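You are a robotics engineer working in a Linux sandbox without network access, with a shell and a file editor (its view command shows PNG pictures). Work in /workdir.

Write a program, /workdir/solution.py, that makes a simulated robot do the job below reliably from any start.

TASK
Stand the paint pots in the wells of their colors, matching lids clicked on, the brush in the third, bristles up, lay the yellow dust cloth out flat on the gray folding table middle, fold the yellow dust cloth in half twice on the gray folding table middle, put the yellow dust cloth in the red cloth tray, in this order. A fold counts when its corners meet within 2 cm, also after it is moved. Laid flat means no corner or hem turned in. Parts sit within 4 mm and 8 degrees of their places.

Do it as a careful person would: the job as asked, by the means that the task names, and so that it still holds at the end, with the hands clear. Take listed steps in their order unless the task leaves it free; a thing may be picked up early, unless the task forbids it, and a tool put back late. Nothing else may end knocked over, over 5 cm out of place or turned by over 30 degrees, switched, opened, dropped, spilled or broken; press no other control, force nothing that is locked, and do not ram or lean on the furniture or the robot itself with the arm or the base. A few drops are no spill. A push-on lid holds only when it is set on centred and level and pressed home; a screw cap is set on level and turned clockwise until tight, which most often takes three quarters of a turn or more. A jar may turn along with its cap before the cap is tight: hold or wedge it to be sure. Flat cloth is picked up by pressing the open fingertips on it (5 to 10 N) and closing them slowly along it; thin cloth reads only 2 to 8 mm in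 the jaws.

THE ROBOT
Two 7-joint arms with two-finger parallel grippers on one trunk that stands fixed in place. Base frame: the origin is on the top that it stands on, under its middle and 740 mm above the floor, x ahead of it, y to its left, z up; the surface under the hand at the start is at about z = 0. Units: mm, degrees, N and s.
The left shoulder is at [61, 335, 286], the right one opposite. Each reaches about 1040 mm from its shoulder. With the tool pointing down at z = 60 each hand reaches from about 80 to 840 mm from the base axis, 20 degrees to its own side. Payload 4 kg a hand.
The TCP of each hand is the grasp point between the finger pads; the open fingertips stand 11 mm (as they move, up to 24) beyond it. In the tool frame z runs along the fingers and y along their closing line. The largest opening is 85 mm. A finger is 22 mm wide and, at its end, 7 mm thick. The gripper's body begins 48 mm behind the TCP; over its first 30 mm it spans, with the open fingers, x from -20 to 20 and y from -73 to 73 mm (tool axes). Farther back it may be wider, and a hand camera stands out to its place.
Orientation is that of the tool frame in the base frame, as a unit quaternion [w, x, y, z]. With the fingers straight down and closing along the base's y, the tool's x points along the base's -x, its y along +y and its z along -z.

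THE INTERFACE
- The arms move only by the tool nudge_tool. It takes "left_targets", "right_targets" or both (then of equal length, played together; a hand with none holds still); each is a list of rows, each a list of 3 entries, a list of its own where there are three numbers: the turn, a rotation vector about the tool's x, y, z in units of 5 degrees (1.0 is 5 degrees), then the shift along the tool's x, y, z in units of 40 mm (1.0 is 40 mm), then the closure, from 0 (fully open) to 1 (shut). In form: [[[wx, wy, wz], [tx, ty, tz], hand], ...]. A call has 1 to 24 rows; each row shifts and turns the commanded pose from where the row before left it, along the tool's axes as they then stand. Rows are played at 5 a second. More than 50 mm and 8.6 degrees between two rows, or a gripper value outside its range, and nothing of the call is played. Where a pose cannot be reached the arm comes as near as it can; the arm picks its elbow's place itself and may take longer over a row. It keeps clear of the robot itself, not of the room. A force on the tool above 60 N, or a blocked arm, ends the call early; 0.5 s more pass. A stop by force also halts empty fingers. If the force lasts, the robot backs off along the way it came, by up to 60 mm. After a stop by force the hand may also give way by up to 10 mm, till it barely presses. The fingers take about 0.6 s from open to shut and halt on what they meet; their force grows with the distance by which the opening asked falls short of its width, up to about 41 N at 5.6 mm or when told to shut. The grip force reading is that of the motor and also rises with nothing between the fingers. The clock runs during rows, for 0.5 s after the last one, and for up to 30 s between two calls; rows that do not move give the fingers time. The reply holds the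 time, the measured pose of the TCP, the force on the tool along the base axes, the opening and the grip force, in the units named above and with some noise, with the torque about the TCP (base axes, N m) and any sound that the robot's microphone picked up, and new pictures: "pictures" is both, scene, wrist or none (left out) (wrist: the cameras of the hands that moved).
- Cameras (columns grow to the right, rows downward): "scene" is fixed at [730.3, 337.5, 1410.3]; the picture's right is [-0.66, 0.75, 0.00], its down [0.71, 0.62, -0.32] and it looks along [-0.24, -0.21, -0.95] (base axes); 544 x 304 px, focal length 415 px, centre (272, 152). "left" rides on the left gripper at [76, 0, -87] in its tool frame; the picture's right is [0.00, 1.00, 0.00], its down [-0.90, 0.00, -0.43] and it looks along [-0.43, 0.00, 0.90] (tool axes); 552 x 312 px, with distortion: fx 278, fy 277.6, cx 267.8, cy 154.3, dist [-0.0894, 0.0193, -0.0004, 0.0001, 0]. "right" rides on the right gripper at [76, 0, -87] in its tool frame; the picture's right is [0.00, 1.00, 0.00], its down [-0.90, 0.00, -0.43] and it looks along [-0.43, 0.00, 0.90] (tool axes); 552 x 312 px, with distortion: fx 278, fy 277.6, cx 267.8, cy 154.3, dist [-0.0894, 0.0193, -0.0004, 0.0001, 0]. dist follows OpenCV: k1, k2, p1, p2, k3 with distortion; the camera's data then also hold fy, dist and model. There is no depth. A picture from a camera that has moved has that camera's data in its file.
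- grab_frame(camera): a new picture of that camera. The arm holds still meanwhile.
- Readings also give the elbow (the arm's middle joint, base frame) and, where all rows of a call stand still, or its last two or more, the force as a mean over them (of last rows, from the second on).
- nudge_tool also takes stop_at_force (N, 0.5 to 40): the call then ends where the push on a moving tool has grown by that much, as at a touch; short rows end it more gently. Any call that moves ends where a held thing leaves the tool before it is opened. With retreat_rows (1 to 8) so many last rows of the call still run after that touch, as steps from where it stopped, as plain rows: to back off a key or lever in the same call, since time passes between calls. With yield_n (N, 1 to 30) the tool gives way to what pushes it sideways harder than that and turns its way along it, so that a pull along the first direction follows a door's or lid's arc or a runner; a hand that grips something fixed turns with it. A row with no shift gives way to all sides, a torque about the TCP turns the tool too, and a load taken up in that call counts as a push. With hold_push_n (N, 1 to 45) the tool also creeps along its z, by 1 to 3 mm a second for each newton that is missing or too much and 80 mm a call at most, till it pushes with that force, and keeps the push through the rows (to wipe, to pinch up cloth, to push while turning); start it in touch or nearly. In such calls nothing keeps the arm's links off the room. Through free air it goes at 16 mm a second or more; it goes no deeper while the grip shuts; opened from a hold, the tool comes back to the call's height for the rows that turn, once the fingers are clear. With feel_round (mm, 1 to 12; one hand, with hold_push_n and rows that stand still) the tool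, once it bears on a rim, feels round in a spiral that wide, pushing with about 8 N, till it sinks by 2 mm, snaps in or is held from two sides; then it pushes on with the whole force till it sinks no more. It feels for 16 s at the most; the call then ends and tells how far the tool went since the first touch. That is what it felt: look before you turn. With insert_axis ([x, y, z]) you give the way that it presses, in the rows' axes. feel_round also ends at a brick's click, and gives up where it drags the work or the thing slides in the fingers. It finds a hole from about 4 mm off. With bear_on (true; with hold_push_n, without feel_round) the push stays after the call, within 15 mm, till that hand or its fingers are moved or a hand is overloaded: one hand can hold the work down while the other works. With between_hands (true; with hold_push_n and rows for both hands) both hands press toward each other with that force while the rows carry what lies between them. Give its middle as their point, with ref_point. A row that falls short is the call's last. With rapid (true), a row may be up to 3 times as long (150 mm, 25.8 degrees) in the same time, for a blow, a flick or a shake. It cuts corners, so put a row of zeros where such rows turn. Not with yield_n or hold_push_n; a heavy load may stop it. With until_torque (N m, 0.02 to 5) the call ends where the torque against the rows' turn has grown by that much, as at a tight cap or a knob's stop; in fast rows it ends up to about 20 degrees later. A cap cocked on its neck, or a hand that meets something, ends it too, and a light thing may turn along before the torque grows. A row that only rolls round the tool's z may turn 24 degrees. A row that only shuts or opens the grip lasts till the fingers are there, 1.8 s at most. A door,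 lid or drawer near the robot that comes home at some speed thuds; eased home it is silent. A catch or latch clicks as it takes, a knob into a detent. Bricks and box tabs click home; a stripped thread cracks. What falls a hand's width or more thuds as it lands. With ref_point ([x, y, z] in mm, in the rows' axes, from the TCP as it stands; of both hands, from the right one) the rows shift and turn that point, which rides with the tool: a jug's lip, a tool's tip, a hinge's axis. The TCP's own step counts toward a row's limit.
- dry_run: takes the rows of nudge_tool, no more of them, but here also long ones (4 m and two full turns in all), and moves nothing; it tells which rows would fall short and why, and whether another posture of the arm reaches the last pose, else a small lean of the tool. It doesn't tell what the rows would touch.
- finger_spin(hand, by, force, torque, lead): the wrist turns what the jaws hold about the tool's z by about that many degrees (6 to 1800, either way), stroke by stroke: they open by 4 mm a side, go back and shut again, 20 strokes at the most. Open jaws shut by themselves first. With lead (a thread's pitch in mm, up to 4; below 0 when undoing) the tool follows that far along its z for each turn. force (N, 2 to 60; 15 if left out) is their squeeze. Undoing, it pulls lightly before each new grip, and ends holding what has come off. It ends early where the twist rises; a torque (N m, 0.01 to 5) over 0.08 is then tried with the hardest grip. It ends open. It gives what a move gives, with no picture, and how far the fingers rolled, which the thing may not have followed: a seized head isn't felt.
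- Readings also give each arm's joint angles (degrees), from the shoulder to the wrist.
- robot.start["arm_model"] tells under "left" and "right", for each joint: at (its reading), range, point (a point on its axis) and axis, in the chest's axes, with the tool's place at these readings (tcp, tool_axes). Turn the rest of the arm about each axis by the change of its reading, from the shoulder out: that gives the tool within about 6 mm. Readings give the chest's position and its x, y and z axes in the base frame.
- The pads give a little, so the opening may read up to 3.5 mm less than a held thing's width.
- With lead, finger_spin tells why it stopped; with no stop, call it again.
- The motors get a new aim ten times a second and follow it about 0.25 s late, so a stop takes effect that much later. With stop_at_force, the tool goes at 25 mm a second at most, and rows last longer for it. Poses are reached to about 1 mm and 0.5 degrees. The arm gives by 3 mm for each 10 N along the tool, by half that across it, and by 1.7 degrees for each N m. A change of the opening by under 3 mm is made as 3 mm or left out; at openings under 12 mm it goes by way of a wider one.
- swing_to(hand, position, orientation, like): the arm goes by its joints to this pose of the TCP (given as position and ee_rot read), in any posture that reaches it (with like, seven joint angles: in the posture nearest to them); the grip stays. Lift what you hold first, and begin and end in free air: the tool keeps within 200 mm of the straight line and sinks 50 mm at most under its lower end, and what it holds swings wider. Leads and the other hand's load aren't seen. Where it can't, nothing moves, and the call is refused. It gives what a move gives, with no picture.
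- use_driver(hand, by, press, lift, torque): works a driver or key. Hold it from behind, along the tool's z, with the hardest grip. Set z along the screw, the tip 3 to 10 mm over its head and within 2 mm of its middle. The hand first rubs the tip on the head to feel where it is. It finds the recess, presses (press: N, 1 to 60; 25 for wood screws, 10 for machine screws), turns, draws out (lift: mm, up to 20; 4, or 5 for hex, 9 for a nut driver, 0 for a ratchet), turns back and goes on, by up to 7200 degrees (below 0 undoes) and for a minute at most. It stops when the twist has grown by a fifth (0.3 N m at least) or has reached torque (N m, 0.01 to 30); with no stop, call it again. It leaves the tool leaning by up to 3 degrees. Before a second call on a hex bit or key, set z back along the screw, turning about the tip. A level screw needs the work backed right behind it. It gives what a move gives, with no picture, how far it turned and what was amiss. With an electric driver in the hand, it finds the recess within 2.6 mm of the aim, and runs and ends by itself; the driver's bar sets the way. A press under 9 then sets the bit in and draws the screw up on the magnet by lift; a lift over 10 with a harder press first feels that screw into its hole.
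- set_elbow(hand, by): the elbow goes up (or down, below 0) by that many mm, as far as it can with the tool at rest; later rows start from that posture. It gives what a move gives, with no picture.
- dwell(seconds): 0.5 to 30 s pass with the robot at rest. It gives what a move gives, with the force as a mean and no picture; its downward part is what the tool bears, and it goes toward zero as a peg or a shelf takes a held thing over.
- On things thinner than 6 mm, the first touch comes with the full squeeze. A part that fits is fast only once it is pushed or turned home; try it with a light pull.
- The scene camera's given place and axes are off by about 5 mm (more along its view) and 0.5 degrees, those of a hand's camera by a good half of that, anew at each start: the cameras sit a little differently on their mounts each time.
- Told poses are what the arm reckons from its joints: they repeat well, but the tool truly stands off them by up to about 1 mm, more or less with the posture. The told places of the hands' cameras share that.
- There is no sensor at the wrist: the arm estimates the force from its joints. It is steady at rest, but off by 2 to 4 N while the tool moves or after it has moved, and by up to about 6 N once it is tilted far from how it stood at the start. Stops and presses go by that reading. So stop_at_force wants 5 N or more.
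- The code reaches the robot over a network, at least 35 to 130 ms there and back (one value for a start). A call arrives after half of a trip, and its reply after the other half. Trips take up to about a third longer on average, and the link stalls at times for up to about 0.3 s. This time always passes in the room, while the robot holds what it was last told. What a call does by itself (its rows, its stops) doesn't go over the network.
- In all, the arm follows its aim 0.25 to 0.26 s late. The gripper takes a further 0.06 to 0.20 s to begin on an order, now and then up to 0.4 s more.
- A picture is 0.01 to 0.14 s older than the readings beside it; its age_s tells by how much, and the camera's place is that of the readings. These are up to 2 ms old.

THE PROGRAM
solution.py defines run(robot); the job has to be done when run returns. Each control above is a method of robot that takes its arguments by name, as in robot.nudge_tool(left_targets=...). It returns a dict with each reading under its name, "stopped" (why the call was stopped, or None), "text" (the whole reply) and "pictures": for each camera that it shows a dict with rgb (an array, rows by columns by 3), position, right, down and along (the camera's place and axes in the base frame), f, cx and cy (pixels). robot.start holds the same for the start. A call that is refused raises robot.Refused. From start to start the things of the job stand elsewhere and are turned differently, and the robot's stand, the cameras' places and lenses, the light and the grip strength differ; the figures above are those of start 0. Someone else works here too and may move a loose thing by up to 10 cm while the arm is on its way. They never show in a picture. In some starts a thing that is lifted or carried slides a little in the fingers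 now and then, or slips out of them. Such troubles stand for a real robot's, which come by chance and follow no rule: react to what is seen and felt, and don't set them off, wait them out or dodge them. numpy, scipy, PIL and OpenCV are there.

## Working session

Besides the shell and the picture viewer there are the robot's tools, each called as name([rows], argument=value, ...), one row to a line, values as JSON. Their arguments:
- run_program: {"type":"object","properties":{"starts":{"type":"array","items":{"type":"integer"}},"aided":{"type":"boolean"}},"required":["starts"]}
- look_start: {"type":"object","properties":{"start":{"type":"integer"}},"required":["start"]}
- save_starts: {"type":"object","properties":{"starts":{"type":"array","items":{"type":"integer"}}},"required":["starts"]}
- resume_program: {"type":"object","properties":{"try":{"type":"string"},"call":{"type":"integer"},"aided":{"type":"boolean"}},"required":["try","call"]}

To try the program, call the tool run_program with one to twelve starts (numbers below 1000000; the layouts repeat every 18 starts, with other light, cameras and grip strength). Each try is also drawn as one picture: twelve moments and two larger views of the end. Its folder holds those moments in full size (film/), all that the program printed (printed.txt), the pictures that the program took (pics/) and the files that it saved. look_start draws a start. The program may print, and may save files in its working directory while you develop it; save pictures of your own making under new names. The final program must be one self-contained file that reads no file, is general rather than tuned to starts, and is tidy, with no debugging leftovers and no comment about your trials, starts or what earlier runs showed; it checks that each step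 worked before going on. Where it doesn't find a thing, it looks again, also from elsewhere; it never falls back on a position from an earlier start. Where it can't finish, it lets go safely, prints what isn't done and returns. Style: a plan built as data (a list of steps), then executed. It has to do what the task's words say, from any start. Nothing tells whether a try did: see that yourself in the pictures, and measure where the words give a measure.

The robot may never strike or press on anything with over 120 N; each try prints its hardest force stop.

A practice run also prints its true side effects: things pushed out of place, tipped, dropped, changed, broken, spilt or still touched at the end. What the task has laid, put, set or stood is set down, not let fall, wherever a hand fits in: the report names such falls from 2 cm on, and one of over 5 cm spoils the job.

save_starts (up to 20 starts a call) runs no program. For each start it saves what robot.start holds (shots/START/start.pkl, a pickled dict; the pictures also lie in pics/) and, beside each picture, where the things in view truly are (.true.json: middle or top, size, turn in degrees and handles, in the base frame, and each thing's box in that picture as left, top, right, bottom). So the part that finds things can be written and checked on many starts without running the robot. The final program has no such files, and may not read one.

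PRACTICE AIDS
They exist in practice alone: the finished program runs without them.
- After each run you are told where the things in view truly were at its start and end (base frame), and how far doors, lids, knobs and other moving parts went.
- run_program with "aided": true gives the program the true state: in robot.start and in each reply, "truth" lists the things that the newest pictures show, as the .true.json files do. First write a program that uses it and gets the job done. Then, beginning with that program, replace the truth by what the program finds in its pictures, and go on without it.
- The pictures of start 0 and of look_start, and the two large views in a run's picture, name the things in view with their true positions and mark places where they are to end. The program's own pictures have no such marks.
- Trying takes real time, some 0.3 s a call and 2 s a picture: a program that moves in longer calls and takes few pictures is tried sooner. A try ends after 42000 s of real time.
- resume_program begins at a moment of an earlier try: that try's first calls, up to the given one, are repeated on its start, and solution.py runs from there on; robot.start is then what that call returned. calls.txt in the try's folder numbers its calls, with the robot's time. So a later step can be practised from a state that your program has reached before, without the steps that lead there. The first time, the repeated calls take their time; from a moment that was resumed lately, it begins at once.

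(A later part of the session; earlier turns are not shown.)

```bash
cd /workdir && cat src/h_work.py src/i_main.py
```

```text
# ---------------------------------------------------------------- the steps with the cloth
# A folded cloth's outline is kept in one order. Folded once: an open corner, the two ends of the crease, the other open
# corner. Folded twice: the second crease's open end, the cloth's centre, the first crease's ends, the corners that meet.

HALF, QUARTER = np.array([270.0, 165.0]), np.array([165.0, 135.0])


def ordered(quad, like):
    """The corners of a four-sided figure in the order of those of a like one."""
    orders = [np.roll(quad[::step], shift, 0) for step in (1, -1) for shift in range(4)]
    return min(orders, key=lambda order: ((order - order.mean(0) - like + like.mean(0)) ** 2).sum())


class ClothWork:
    """Spreading, folding and stowing the cloth; each step ends with a look at what it has done."""
    CORNER, FIRST, SECOND, BIAS = (40, 30, 9), (40, 8), ((64, 76, 85), 10), (-2.0, 0.0)
    OVERHANG, FACE_LEAN, TRAY_LEAN = 30.0, 70.0, 25.0

    def __init__(self, scene):
        self.scene, self.body, self.handler = scene, scene.body, ClothHandler(scene)
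        self.near, self.corners, self.first_fold = None, None, None
        self.random = np.random.default_rng(0)

    def see(self, height, yaw=0.0, z=2.0):
        """The cloth from above, whole if it can be had; it is sought all over the table if need be."""
        body, scene = self.body, self.scene
        if rows_between(body.right.aim, body.rest_pose(body.right)) > 0.5:
            body.travel({body.right: body.rest_pose(body.right)})
        spots, sheet = [spot[0] for spot in SURVEY + FURTHER], None
        for attempt in range(len(spots)):
            view = scene.look(self.near, height, yaw, ahead=0.17 * height)
            try:
                sheet = Sheet(view, self.near, z=z)
            except Trouble:
                self.near, height = np.array(spots[attempt], float), 500
                continue
            self.near = sheet.centre
            if sheet.whole or attempt >= 3:
                return sheet
            height, yaw = min(height + 50, 560), (30, -30, 60)[attempt]
        raise Trouble("the cloth was not found")

    # ------------------------------------------------------------ spreading

    def corner_grip(self, corner, side, deeper):
        """The pinch near a corner that closes along its first or its second side."""
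        along, turn = corner.sides[side], (1, -1)[side]
        angle = np.clip((corner.sides[1] - corner.sides[0]) % 360, 30, 90)
        depth = self.CORNER[1] + deeper + 12 / math.tan(math.radians(angle))
        return Grip(corner.xy + heading(along) * depth + heading(along + 90 * turn) * 12, along, self.CORNER[0], 15,
                    slant=45 * turn)

    def edge_hold(self, grips, span, body):
        """The hold by two points of the cloth's edge. The wider they are apart, the less hangs below them."""
        length = min(np.prod(CLOTH) / (span + 24), CLOTH[0] + 20)
        return Lay(grips, span, length - self.CORNER[1] - 20, self.CORNER[1], span + 24, body, nearest=230,
                    after=lambda flight: self.handler.ease(self.first_hold(flight.shape).grips))

    def corner_holds(self, sheet, luck):
        """Ways to hang the cloth by two corners or by one, the most promising first, and whether their span is known."""
        holds, corners, round_it = [], sheet.corners()[:6], len(sheet.outline)
        deeper = self.random.uniform(0, 8) * (1 - luck)
        farthest = max(apart(a.xy, b.xy) for a in corners for b in corners) if corners else 0
        for a, b in itertools.permutations(corners, 2):
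            gap, hem, trust = apart(a.xy, b.xy), (b.index - a.index) % round_it, math.sqrt(a.trust * b.trust)
            if gap < 110 or hem > round_it / 2 or sheet.folded:
                continue
            side = math.exp(-(abs(CLOTH - gap).min() / 16) ** 2) * (hem < gap * 1.04)
            worth = max(trust * (1.0 if hem < CLOTH[0] + 25 and gap < CLOTH[0] + 15 else 0.3) + side * (0.3 + trust),
                        0.2 * (gap / farthest) ** 6)
            for sides in itertools.product((1, 0), (0, 1)):
                grips = [self.corner_grip(corner, side, deeper) for corner, side in zip((a, b), sides)]
                span, taut = apart(grips[0].xy, grips[1].xy), side > 0.4 and trust > 0.3
                hold = self.edge_hold(grips, span if taut else max(span, CLOTH[1] - 24), bearing(b.xy - a.xy) + 90)
                holds.append((worth * 0.6 ** (1 - sides[0] + sides[1]), hold, taut))
        for corner, side in itertools.product(corners, (0, 1)):
            grip = self.corner_grip(corner, side, deeper)
            holds.append((0.01 + 0.03 * corner.trust, Lay([grip], 0, math.hypot(*CLOTH) - 45, 30, 200,
                                                          grip.heading + grip.slant, stray=3, nearest=280), True))
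        holds.sort(key=lambda option: -option[0] * self.random.uniform(luck, 1))
        return [option[1:] for option in holds]

    def spread(self, sheet, luck):
        """Lifts the cloth and lays it down anew."""
        handler = self.handler
        for hold, taut in self.corner_holds(sheet, luck):
            flight = handler.plan(hold)
            if flight:
                break
        else:
            raise Trouble("no corner of the cloth can be reached")
        if handler.pinch(flight, self.CORNER[2]).min() < 1.9:
            return handler.put_back(flight)
        hanging = None if taut else handler.stretch(flight)
        if hanging:
            held = handler.carried(hanging)
            grips = list(held.values())
            flight = handler.plan(self.edge_hold(grips, apart(grips[0].xy, grips[1].xy), hanging.course + 180), held)
            if not flight:
                raise Trouble("no room to lay the cloth down")
        handler.glide(flight)
        handler.set_down(flight)
        self.near = flight.shape.mean(0)

    def lay_flat(self):
        scene = self.scene
        scene.heap = []
        self.near = scene.middle + (40, -30) if self.near is None else self.near
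        scene.tray.find(scene.look(scene.tray.xy, 400, -20, ahead=60))
        for attempt in range(10):
            sheet = self.see(470 if attempt else 430)
            if sheet.fits(CLOTH, *self.FLAT) and self.handler.outside(sheet.quad()) < 0.3:
                self.first_fold = self.handler.plan(self.first_hold(sheet.quad()))
                if self.first_fold:
                    return
            self.spread(sheet, 1.0 if attempt < 2 else 0.3)
        raise Trouble("the cloth does not come to lie flat")

    FLAT = (0.95, 11, 10)

    # ------------------------------------------------------------ folding

    @staticmethod
    def middle_hold(a, b, length, opening, **how):
        """The hold by the two ends of a line across the middle of a cloth of this length."""
        line = unit(b - a)
        grips = [Grip(xy, bearing(line) + 90, opening, upright=7) for xy in (a + line * 14, b - line * 14)]
        return Hold(grips, apart(a, b) - 30, (length - opening) / 2, opening / 2 - 4, apart(a, b), lean=-38, **how)

    def first_hold(self, corners):
        """The hold by the middles of the long sides."""
        def second_fold(flight):
            half = flight.shape[[3, 0, 1, 2]]
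            turned = [spun(half - half.mean(0), turn) + half.mean(0) - (10, 0) for turn in (-7, 7)]
            return max(self.handler.ease(self.second_hold(corners, self.SECOND[0][0]).grips) for corners in turned)

        corners = np.roll(corners, -int(apart(corners[1], corners[2]) > apart(corners[0], corners[1])), 0)
        return self.middle_hold(corners[:2].mean(0), corners[2:].mean(0), CLOTH[0], self.FIRST[0], bias=self.BIAS[0],
                                after=second_fold)

    def second_hold(self, half, opening):
        """The hold by the middles of the open side and of the crease."""
        def turn_to_edge(flight):
            corners = self.landed_quarter(flight)
            return (wrap(120 - bearing(corners[3] - corners[1])) / 110) ** 2

        return self.middle_hold(half[[0, 3]].mean(0), half[1:3].mean(0), CLOTH[1], opening, bias=self.BIAS[1],
                                after=turn_to_edge)

    @staticmethod
    def landed_quarter(flight):
        open_end = flight.part(-1)[0][0]
        first = apart(open_end, flight.shape[0]) < apart(open_end, flight.shape[1])
        return flight.shape[[0, 1, 2, 3] if first else [1, 0, 3, 2]]

    def fold_once(self):
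        flight = self.first_fold
        if self.handler.pinch(flight, self.FIRST[1]).min() < 1.5:
            self.handler.put_back(flight)
            raise Trouble("the middles of the cloth's sides could not be taken")
        self.handler.glide(flight)
        self.handler.let_go(flight)
        self.check_half(flight.shape[[3, 0, 1, 2]])

    def check_half(self, corners):
        self.near = corners.mean(0)
        sheet = self.see(360)
        self.corners = ordered(sheet.quad(), corners)
        if not sheet.fits(HALF, 0.9, 16, 20):
            raise Trouble("the first fold is not true")

    def take_both_layers(self):
        """Pinches the cloth that is folded once; the jaws' readings tell whether they hold both layers."""
        handler = self.handler
        for opening in self.SECOND[0]:
            flight = handler.plan(self.second_hold(self.corners, opening))
            if not flight:
                goal = rectangle((max(self.scene.middle[0] + 50, 270), self.scene.middle[1] - 30), 0, *HALF[::-1])
                handler.drag(self.corners, goal[[3, 0, 1, 2]])
                self.check_half(goal[[3, 0, 1, 2]])
                continue
            held = handler.pinch(flight, self.SECOND[1])
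            if held[0] > 3.15 and held[1] > 2.6 and held.max() < 9.5:
                return flight
            handler.put_back(flight)
            self.check_half(self.corners)
        raise Trouble("both layers of the cloth could not be taken")

    def fold_again(self):
        flight = self.take_both_layers()
        self.handler.glide(flight)
        self.handler.let_go(flight)
        self.near = flight.shape.mean(0)
        sheet = self.see(260, z=3)
        self.corners = ordered(sheet.quad(), self.landed_quarter(flight))
        if not sheet.fits(QUARTER, 0.88, 18, 22):
            raise Trouble("the second fold is not true")

    # ------------------------------------------------------------ into the tray

    def slide_to_edge(self):
        """Slides the folded cloth till the corners that meet stand out over the table's left edge."""
        edge, shape = self.scene.middle[1] + HALF_TABLE[1], self.corners - self.corners[3]
        shape = spun(shape, 120 - bearing(-shape[1]))
        for short in (14, 0, 0, 0):
            goal = shape + (400, edge + self.OVERHANG - short)
            self.handler.drag(self.corners, goal)
            self.near = goal.mean(0)
            quad = ordered(self.see(260, 30, 3).quad(), goal)
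            self.corners = spun(shape - shape[1], bearing(quad[0] - quad[1] + quad[3] - quad[2])
                                - bearing(shape[0] - shape[1] + shape[3] - shape[2])) + quad[1]
            if abs(self.corners[3, 1] - edge - self.OVERHANG) < 4:
                return
        raise Trouble("the cloth did not come to the table's edge")

    def tray_flight(self):
        """The hand's keys from the grip on the corners that meet, over the table and down into the tray."""
        tray, corners, hand = self.scene.tray, self.corners, self.body.left
        outward = unit(corners[3] - corners[1])
        facing, edge = bearing(outward), self.scene.middle[1] + HALF_TABLE[1]
        grip = corners[3] - outward * (corners[3, 1] - edge - 11 * abs(outward[0]) - 4) / outward[1]
        drop, slant = apart(grip, corners[1]), wrap(facing - bearing(corners[3] - corners[2]))
        ways, costs = [], []
        for turn, side, hanging, landing in itertools.product(range(4), (-90, 90), (20, 32, 44), (self.TRAY_LEAN, 16)):
            yaw = tray.yaw + 90 * turn
            course = facing + wrap(yaw + slant - facing)
            ahead, slack = heading(course), (np.roll(tray.INSIDE, turn) - QUARTER) / 2
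            end = tray.xy + ahead * (drop - math.hypot(*QUARTER) / 2) \
                - spun((slack - np.minimum(20, slack)) * np.sign(heading(slant)), yaw)
            rise = ((0, 4, self.FACE_LEAN), (5, 50, self.FACE_LEAN - 15), (50, 160, 40), (110, drop + 125, 20))
            glide = ((drop + 26, drop + 125, hanging), (drop + 26, drop + 50, hanging), (drop - 6, drop + 2, hanging),
                     (drop / 2 - 16, drop / 2 + 4, (hanging + landing) / 2), (18, 38, landing), (0, 12, landing))
            ways.append([tip_pose(grip - outward * back, z, facing + side, -outward * lean) for back, z, lean in rise]
                        + [tip_pose(end - ahead * back, z, course + side, -ahead * lean) for back, z, lean in glide])
            costs.append(abs(hanging - 30) / 20 + (self.TRAY_LEAN - landing) / 2 + turn % 2)
        costs = self.body.rate({hand: np.array(ways)}) + costs
        if costs.min() >= FORBIDDEN:
            raise Trouble("no way into the tray")
        return np.array(ways[np.argmin(costs)]), outward

    def stow(self):
        body, hand, tray = self.body, self.body.left, self.scene.tray
        tray.find(self.scene.look(tray.xy, 400, -20, ahead=60))
        self.slide_to_edge()
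        keys, outward = self.tray_flight()
        beside = moved(keys[0], outward * 55, opening=70)
        body.travel({hand: moved(beside, dz=135)})
        body.play_out(Path(hand).to(beside).to(moved(keys[0], opening=70), speed=70).wait(1))
        body.play_out(Path(hand).grip(14, 4).grip(0).wait(2))
        if hand.opening < 2.5:
            body.play_out(Path(hand).grip(70, 3).to(beside, speed=70).up(135))
            raise Trouble("the fingers missed the folded cloth")
        body.play_out(Path(hand).through([keys[1:3]], 110).through([keys[3:5]], 190).through([keys[5:6]], 120).wait(5))
        body.play_out(Path(hand).through([keys[6:8]], 130).through([keys[8:]], 80).wait(1))
        axes, loose = axes_of(hand.aim), moved(hand.aim, opening=32)
        loose[:3] += axes[:, 1] * np.sign(axes[2, 1]) * 14
        body.play_out(Path(hand).to(loose, rows=3).wait(2))
        body.play_out(Path(hand).to(loose - np.r_[axes[:, 2] * 45, np.zeros(4)], speed=70).up(90))
        self.near = tray.xy
        quad = self.see(280, -20, tray.FLOOR + 3).quad()
        i = int(np.argmin([apart(corner, tip_of(keys[-1])) for corner in quad]))
        outward = unit(quad[i] - quad[i - 2])
        self.handler.pat([quad[i] - outward * depth for depth in (44, 28, 14)], outward, tray.FLOOR + 5)
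        sheet = self.see(280, -20, tray.FLOOR + 3)
        if not sheet.fits(QUARTER, 0.85, 18, 25):
            raise Trouble("the cloth does not lie folded in the tray")


# ---------------------------------------------------------------- the job

@dataclasses.dataclass
class Step:
    """A step of the job. Where it fails, the job goes on from the step that is named, or else from the next one."""
    words: str
    action: object
    back_to: str = None
    vital: bool = False


def make_plan(scene):
    parts, cloth = PartHandler(scene), ClothWork(scene)
    flat = "lay the cloth out flat"
    return [Step("find the things", scene.survey, "find the things", vital=True),
            *[Step(words, functools.partial(parts.fit_in, name)) for words, name in (
                ("stand the cream pot in its well", "cream pot"), ("stand the green pot in its well", "green pot"),
                ("click the cream lid on", "cream lid"), ("click the green lid on", "green lid"),
                ("stand the brush in the third well", "brush"))],
            Step(flat, cloth.lay_flat, flat, vital=True),
            Step("fold the cloth in half", cloth.fold_once, flat, vital=True),
            Step("fold the cloth in half again", cloth.fold_again, flat, vital=True),
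            Step("put the cloth in the tray", cloth.stow, flat, vital=True)]


def clear_away(body):
    """Lowers whatever the hands still hold, lets go and takes them up out of the way."""
    for hand in body.hands:
        with contextlib.suppress(Trouble, body.robot.Refused):
            if hand.aim[6] < 5 and hand.opening > 0.8:
                body.play(Path(hand).up(min(-1, 20 - tip_of(hand.aim)[2]), speed=25), stop_at_force=8)
            if hand.aim[6] < 40 or tip_of(hand.aim)[2] < SAFE_HEIGHT:
                body.play(Path(hand).grip(max(44, hand.aim[6]), 3).up(max(1, SAFE_HEIGHT - tip_of(hand.aim)[2])))


def execute(plan, body, repeats=5):
    """Goes through the plan; gives the steps that are not done."""
    index, undone = 0, []
    while index < len(plan):
        step = plan[index]
        try:
            step.action()
        except (Trouble, body.robot.Refused) as trouble:
            print(f"{step.words}: {trouble}")
            clear_away(body)
            if step.back_to and repeats:
                index, repeats = [other.words for other in plan].index(step.back_to), repeats - 1
                continue
            if step.vital:
                return undone + plan[index:]
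            undone.append(step)
        index += 1
    return undone


def run(robot):
    body = Body(robot)
    undone = execute(make_plan(Scene(body)), body)
    clear_away(body)
    print("not done: " + "; ".join(step.words for step in undone) if undone else "all done")
```

```bash
cd /workdir && cat src/dev.py src/dev2.py src/x8.py src/x11.py; cat ev.sh
```

```text
# ---------------------------------------------------------------- DEV
import pickle, time, os, sys, traceback
np.set_printoptions(precision=1, suppress=True, linewidth=200)
_play, _swing = Body.play, Body.swing
START = int(os.getcwd().split('start')[-1].split('_')[0]) if 'start' in os.getcwd().split('/')[-1] else -1
def log(*a):
    with open('log.txt', 'a') as f: _print(*a, file=f)
_print = print
def print(*a):
    log('PRINT', *a); _print(*a)
def _state(self, h, want):
    log('    ', h.side[0], ' '.join(f'{v:.1f}' for v in h.pose), '| err', ' '.join(f'{v:.1f}' for v in (h.pose - want)[:4]), '| F', ' '.join(f'{v:.1f}' for v in h.force), '| q', *np.degrees(h.joints).round().astype(int))
def _text(self):
    extra = [l for l in self.reply['text'].split('\n') if not l.startswith(('left', 'right', 'chest', 'clock', 'stopped', 'stops so'))]
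    if extra: log('     TEXT', extra)
def _who(n=2):
    f, names = sys._getframe(n), []
    while f and len(names) < 3: names.append(f.f_code.co_name); f = f.f_back
    return '<'.join(names)
def _logged(self, path, **o):
    t = time.time(); want = dict(zip(path.hands, path.ends()))
    r = _play(self, path, **o)
    log(f"[{self.reply['clock']:.1f}] {_who()} rows {len(path.rows[path.hands[0]])-1} real {time.time()-t:.0f} {o or ''} {(r or '')[:110]}")
    for h in path.hands: _state(self, h, want[h])
    _text(self)
    return r
def _swung(self, hand, goal):
    t = time.time(); r = _swing(self, hand, goal)
    log(f"[{self.reply['clock']:.1f}] SWING real {time.time()-t:.0f} {r or ''}"); _state(self, hand, goal); _text(self)
    return r
_arrived = Body.arrived
def _elbowed(self, goals):
    q = {h: h.joints.copy() for h in goals}; t = self.reply['clock']; r = _arrived(self, goals)
    if t != self.reply['clock'] or not r: log(f"[{self.reply['clock']:.1f}] ELBOW", '' if r else 'ASTRAY', *[f'{h.side} {np.degrees(q[h]).round()} -> {np.degrees(h.joints).round()}' for h in goals])
    return r
Body.play, Body.swing, Body.arrived = _logged, _swung, _elbowed
SHOTS = []
class Spy:
    """keeps every picture with the truth beside it"""
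    def __init__(self, robot): self.r = robot; self.scene = None; self.tag = ''
    def __getattr__(self, n): return getattr(self.r, n)
    def grab_frame(self, camera):
        r = self.r.grab_frame(camera=camera); T = {t['name']: t for t in r.get('truth', [])}; sc = self.scene
        sh = dict(n=len(SHOTS), tag=self.tag or _who(3), camera=camera, pic=r['pictures'][camera], truth=T, opening={h.side: h.opening for h in sc.body.hands}, poses={h.side: h.pose.copy() for h in sc.body.hands},
                  mount=sc.mount.copy(), gray=sc.gray, pose=sc.hand.pose.copy(), clock=sc.body.reply['clock'])
        SHOTS.append(dict(truth=T, tag=sh['tag'])); self.tag = ''
        with open('shots.pk', 'ab') as f: pickle.dump(sh, f)
        c = T.get('yellow dust cloth')
        log('SHOT', sh['n'], sh['tag'], *(('CLOTH', np.array(c['own_corners']).astype(int).tolist(), 'open', c['lies_open'], 'top', c['top_z']) if c else ()))
        return r
def spied(robot):
    spy = Spy(robot); init = Scene.__init__
    def __init__(self, body): init(self, body); spy.scene = self
    Scene.__init__ = __init__
    return spy
def last(name):
    return next((s['truth'][name] for s in SHOTS[::-1] if name in s['truth']), None)
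class Cap(BaseException): pass
_run, _take = run, Body.take
def _capped(self, reply):
    r = _take(self, reply)
    if reply['clock'] > CAP: raise Cap()
    return r
Body.take = _capped
def cloth_line(tag):
    c = SHOTS[-1]['truth'].get('yellow dust cloth')
    if not c: return f'{tag} no truth'
    C = np.array(c['own_corners']); d = lambda i, j: int(round(np.linalg.norm(C[i] - C[j])))
    D = {f'{i}{j}': d(i, j) for i, j in ((0, 3), (1, 2), (0, 1), (2, 3), (0, 2), (1, 3))}
    ds = f'SPREAD {max(D.values())}' if max(D.values()) < 70 else ' '.join(f'{k}:{v}' for k, v in D.items() if v < 70 or min(D.values()) >= 70)
    return f"{tag} n{len(SHOTS) - 1} open {c['lies_open']} top {c['top_z']:.0f} z {C[:, 2].astype(int).tolist()} {ds}"
def watch(cls, name, shoot=None, show=None):
    f = getattr(cls, name)
    def g(self, *a, **k):
        r = f(self, *a, **k)
        cams = shoot(self, *a) if shoot else ()
        for cam in cams:
            self.body.robot.tag = name; self.body.robot.grab_frame(camera=cam)
        log('EV', round(self.body.reply['clock']), name, show(self, r, *a) if show else '', cloth_line('|') if cams or name == 'see' else '')
        return r
    setattr(cls, name, g)
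def _sheet(self, s, *a):
    size = CLOTH if s.area > 60000 or a[0] > 400 else HALF if s.area > 32000 else QUARTER; l, w = s.flaws(size)
    return f"{'' if s.whole else 'PART '}share {s.area / np.prod(size):.2f} sides {l.round().astype(int).tolist()} worst {w:.0f} rough {s.roughness(s.inside(7)):.1f}"
def _at(grips):
    c = last('yellow dust cloth'); C = np.array(c['own_corners'])[:, :2] if c else np.zeros((4, 2))
    return ' '.join(f'{np.argmin(d)}@{d.min():.0f}' for g in grips for d in [np.linalg.norm(C - g.xy, axis=1)])
def _plan(self, p, hold, held=False):
    return f"{type(hold).__name__} {'' if held else _at(hold.grips)} span {hold.span:.0f} " + (f"cost {p.cost:.0f} at {p.shape.mean(0).round().astype(int).tolist()} course {p.course:.0f}" if p else 'none')
_both = lambda s, fl, *a: [h.side for h in fl.keys]
_open = lambda s, r, fl, *a: str([h.opening for h in fl.keys])
watch(ClothWork, 'see', show=_sheet)
watch(ClothHandler, 'plan', show=_plan)
watch(ClothHandler, 'pinch', _both, show=lambda s, r, fl, f: f'{r} {"".join(h.side[0] for h in fl.keys)} o{fl.hold.grips[0].opening}')
watch(ClothHandler, 'stretch', _both, show=lambda s, r, fl: f"{_open(s, r, fl)} span {apart(*[tip_of(h.aim) for h in fl.keys]):.0f} {(s.body.reply['stopped'] or '')[:20]}")
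watch(ClothHandler, 'glide', _both, show=_open)
watch(ClothHandler, 'put_back')
watch(ClothHandler, 'pat', lambda *a: ['left'])
watch(ClothHandler, 'drag')
_out = Body.play_out
def _outed(self, path):
    r = _out(self, path); who = _who(2)
    if who.startswith('stow') or who.startswith('set_down') and path.ends()[0][6] > 30:
        for h in path.hands: self.robot.tag = 'in ' + who.split('<')[0]; self.robot.grab_frame(camera=h.side)
        log('ev', who.split('<')[0], [h.opening for h in path.hands], 'LEFT' if r else '', cloth_line('|'))
    elif r: log('EV left the tool', who)
    return r
Body.play_out = _outed
def run(robot):
    vary(LIST.index(START) if START in LIST else 0)
    try: _run(spied(robot))
    except Cap: log('EV CAP'); _print('CAP')
    except Exception: log('CRASH', traceback.format_exc()); _print('CRASH')
LIST = [18, 19, 20, 21, 22, 41, 25, 26, 45, 31, 34, 29]
CAP = 470
def vary(V):
    ClothWork.CORNER = ((40, 30, 9), (50, 34, 9))[V % 2]
    ClothWork.FIRST = ((40, 8), (64, 8))[V // 2 % 2]
    ClothWork.SECOND = (((64, 76, 85), 10), ((85, 64, 54), 10), ((54, 76, 64), 10))[V % 3]
    log('VARIANT', ClothWork.CORNER, ClothWork.FIRST, ClothWork.SECOND)
LIST = [6, 24, 42, 60, 12, 48, 66, 84, 28, 46, 64, 82]
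def T_cloth(b, cams, tag):
    c = None
    for cam in cams:
        b.robot.tag = tag; r = b.robot.grab_frame(camera=cam); c = SHOTS[-1]['truth'].get('yellow dust cloth') or c
    if not c:
        b.robot.tag = tag; b.robot.grab_frame(camera='scene'); c = SHOTS[-1]['truth'].get('yellow dust cloth')
    return np.array(c['own_corners']), c
def dd(C, *pairs): return ' '.join(f'{i}{j}:{np.linalg.norm(C[i] - C[j]):.0f}' for i, j in pairs)
def state(C, c): return f"n{len(SHOTS) - 1} open {c['lies_open']} top {c['top_z']:.0f} z {C[:, 2].astype(int).tolist()} {dd(C, (0, 3), (1, 2), (0, 1), (2, 3))}"
def experiment(robot):
    V = LIST.index(START) if START in LIST else 0
    b = Body(robot); sc = Scene(b); sc.survey(); W = ClothWork(sc); H = W.handler; sc.heap = []; W.near = sc.middle + (40, -30)
    Lay.OVER, Lay.SLANT = ((38, -4), (28, -4), (38, 6), (30, 4))[V % 4]; iron = V % 2; depth = (30, 27, 30)[V // 4]
    log('RES variant', V, 'depth', depth, Lay.OVER, Lay.SLANT, 'iron', iron); W.CORNER = (40, depth, 9); Lay.OVER += depth - 30
    def see(h, tag):
        robot.tag = tag; s = W.see(h); c = SHOTS[-1]['truth']['yellow dust cloth']; return np.array(c['own_corners']), c, s
    def flat(C, c): return c['lies_open'] >= 0.97 and min(apart(C[0], C[3]), apart(C[1], C[2])) > 321 and min(apart(C[0], C[1]), apart(C[2], C[3])) > 262
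    for attempt in range(5):
        C, c, s = see(470 if attempt else 430, 'laid')
        if attempt: log('RES laid', round(b.reply['clock']), state(C, c), 'flaws', *s.flaws(CLOTH))
        if flat(C, c): break
        if attempt == 4: return
        for pair in ((2, 3), (0, 1))[::1 - 2 * (attempt % 2)]:
            a, e = (min(s.corners(), key=lambda k: apart(k.xy, C[i])) for i in pair)
            if (e.index - a.index) % len(s.outline) > len(s.outline) / 2: a, e = e, a
            flight = H.plan(W.edge_hold([W.corner_grip(a, 1, 0), W.corner_grip(e, 0, 0)], 243, bearing(e.xy - a.xy) + 90))
            if flight: break
        else: return log('RES no plan')
        held = H.pinch(flight, 9); log('RES pinch', pair, held, 'course', flight.course); cams = [h.side for h in flight.keys]
        if held.min() < 1.5: H.put_back(flight); continue
        H.glide(flight); C, c = T_cloth(b, cams, 'over'); log('RES over', state(C, c)); H.set_down(flight); W.near = flight.shape.mean(0)
    flight = H.plan(W.first_hold(s.quad()))
    if not flight: return log('RES no plan for fold 1')
    log('RES grip1', H.pinch(flight, 8)); H.glide(flight); H.let_go(flight); W.near = flight.shape.mean(0)
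    C, c, s = see(360, 'half'); half = ordered(s.quad(), flight.shape[[3, 0, 1, 2]]); u = heading(flight.course); frame = np.c_[u, across(u)]
    pairs = [sorted(p, key=lambda i: C[i, 2]) for p in ((0, 3), (1, 2))]
    log('RES fold1', state(C, c), 'course', flight.course, 'low-top (ahead,left)', [(p, ((C[p[0], :2] - C[p[1], :2]) @ frame).round().tolist()) for p in pairs])
    top = [p[1] for p in pairs]
    if iron:
        line = unit(half[2] - half[1]); out = unit(half[1] + half[2] - half[0] - half[3]); first = [half[1] + line * 14 - out * 7, half[1] + line * 146 - out * 7]
        found = H.pinches([Grip(xy + line * 55, bearing(out), 0.0, upright=8) for xy in first], 1)
        if found:
            taken = found[0][1]; hands = list(taken); lows = {h: moved(low, -line * 55) for h, (g, low) in taken.items()}
            H.touch_down(lows, 14); base = [h.aim.copy() for h in hands]; path = Path(*hands)
            for k in range(1, 6):
                path.up(16).to(*[moved(p, line * 22 * k, 16) for p in base]).to(*[moved(p, line * 22 * k) for p in base]).wait(3)
            b.play_out(path.up(30).up(70))
            C, c, s = see(360, 'ironed'); half = ordered(s.quad(), half); log('RES ironed', state(C, c), 'flaws', *s.flaws(HALF))
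    W.corners = half; W.SECOND = (((64, 76, 85), (54, 76, 85), (85, 64, 54))[V // 2 % 3], 10)
    flight = W.take_both_layers(); hands = list(flight.keys); cams = [h.side for h in hands]; u = heading(flight.course); frame = np.c_[u, across(u)]
    log('RES grip2', flight.hold.grips[0].opening, [h.opening for h in hands], 'course', flight.course, 'top layer', top)
    b.play_out(Path(*hands).through(flight.part(1, 2), 130).through(flight.part(2, 7), 190).wait(4))
    order = []
    def tell(tag, cams):
        C, c = T_cloth(b, cams, tag); tip = tip_of(hands[0].pose); R = np.c_[(C[:, :2] - tip[:2]) @ frame, C[:, 2]]
        if not order:
            ahead = max(pairs, key=lambda p: R[p, 0].mean()); behind = min(pairs, key=lambda p: R[p, 0].mean()); order.extend([ahead[1], ahead[0], behind[0], behind[1]])
        R = R[order].round().astype(int)
        log('RES', tag, f'n{len(SHOTS) - 1}', 'tipz', round(tip[2]), 'OB IB IT OT ahead', R[:, 0], 'left', R[:, 1], 'z', R[:, 2], 'SPREAD', round(max(np.linalg.norm(p - q) for p in C for q in C)), 'top', c['top_z'], [h.opening for h in hands])
    tell('hang', cams); D = flight.hold.drop; K = {h: flight.keys[h] for h in hands}
    def key(ahead, z, share):
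        return [tip_pose(tip_of(K[h][6])[:2] + u * ahead, z, K[h][6, 3], K[h][6, 4:6] * (1 - share) + K[h][-1, 4:6] * share) for h in hands]
    P = dict(now=[(0, D + 18, 0), (70, D - 22, 0), (D / 2 + 58, D / 2, .4), (D + 14, 32, .9), (D + 36, 18, 1)],
             early=[(0, D + 18, 1), (70, D - 22, 1), (D / 2 + 58, D / 2, 1), (D + 14, 32, 1), (D + 36, 18, 1)],
             comb=[(-20, D + 10, 0), (60, D - 8, .2), (105, D - 32, .5), (D + 20, 40, .9), (D + 46, 18, 1)],
             fast=[(0, D + 8, .5), (40, D - 14, .5), (76, D - 42, .7), (D + 10, 32, .9), (D + 36, 18, 1)],
             arc=[(0, D + 18, 0), (35, D - 12, 0), (D * .7, D * .6, .4), (D - 4, 32, .9), (D + 4, 18, 1)])
    names = ['now'] + [['early', 'comb', 'fast', 'arc'][(V + k) % 4] for k in range(3)]
    for n, name in enumerate(names):
        keys = np.array([key(*row) for row in P[name]]).transpose(1, 0, 2)
        b.play_out(Path(*hands).through(keys[:, :1], 120).wait(3))
        if name == 'now':
            b.play_out(Path(*hands).through(keys[:, 1:2], 150)); tell('touch', cams); b.play_out(Path(*hands).through(keys[:, 2:], 90))
        elif name == 'fast': b.play_out(Path(*hands).through(keys[:, 1:4], 235).through(keys[:, 4:], 120))
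        else: b.play_out(Path(*hands).through(keys[:, 1:3], 150).through(keys[:, 3:], 90))
        tell('land ' + name, cams[:1])
        if n < len(names) - 1:
            b.play_out(Path(*hands).through(np.array([key(D * .6, D * .7, .5), key(0, D + 35, 0)]).transpose(1, 0, 2), 150).wait(3)); tell('rehang', cams[:1])
    H.let_go(flight); tell('released', cams[:1]); W.near = flight.shape.mean(0); C, c, s = see(260, 'quarter'); log('RES quarter', state(C, c), *s.flaws(QUARTER))
def run(robot):
    try: experiment(spied(robot))
    except Exception: log('RES CRASH', traceback.format_exc()); _print('CRASH')
#!/bin/bash
# ev.sh RUN [starts]: condensed events
run=$1; shift
for d in ${@:-$(ls -d runs/${run}_start* | grep -v '\.' | sed 's/.*start//' | sort -n)}; do echo "== $d (L$((d%18))) $(grep VARIANT runs/${run}_start$d/log.txt | cut -c9-)"; grep -E "^(${EVS:-EV}|PRINT|CRASH)" runs/${run}_start$d/log.txt | sed 's/^EV //' | cut -c1-${W:-190}; done
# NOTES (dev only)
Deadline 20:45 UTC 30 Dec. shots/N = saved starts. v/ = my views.
```

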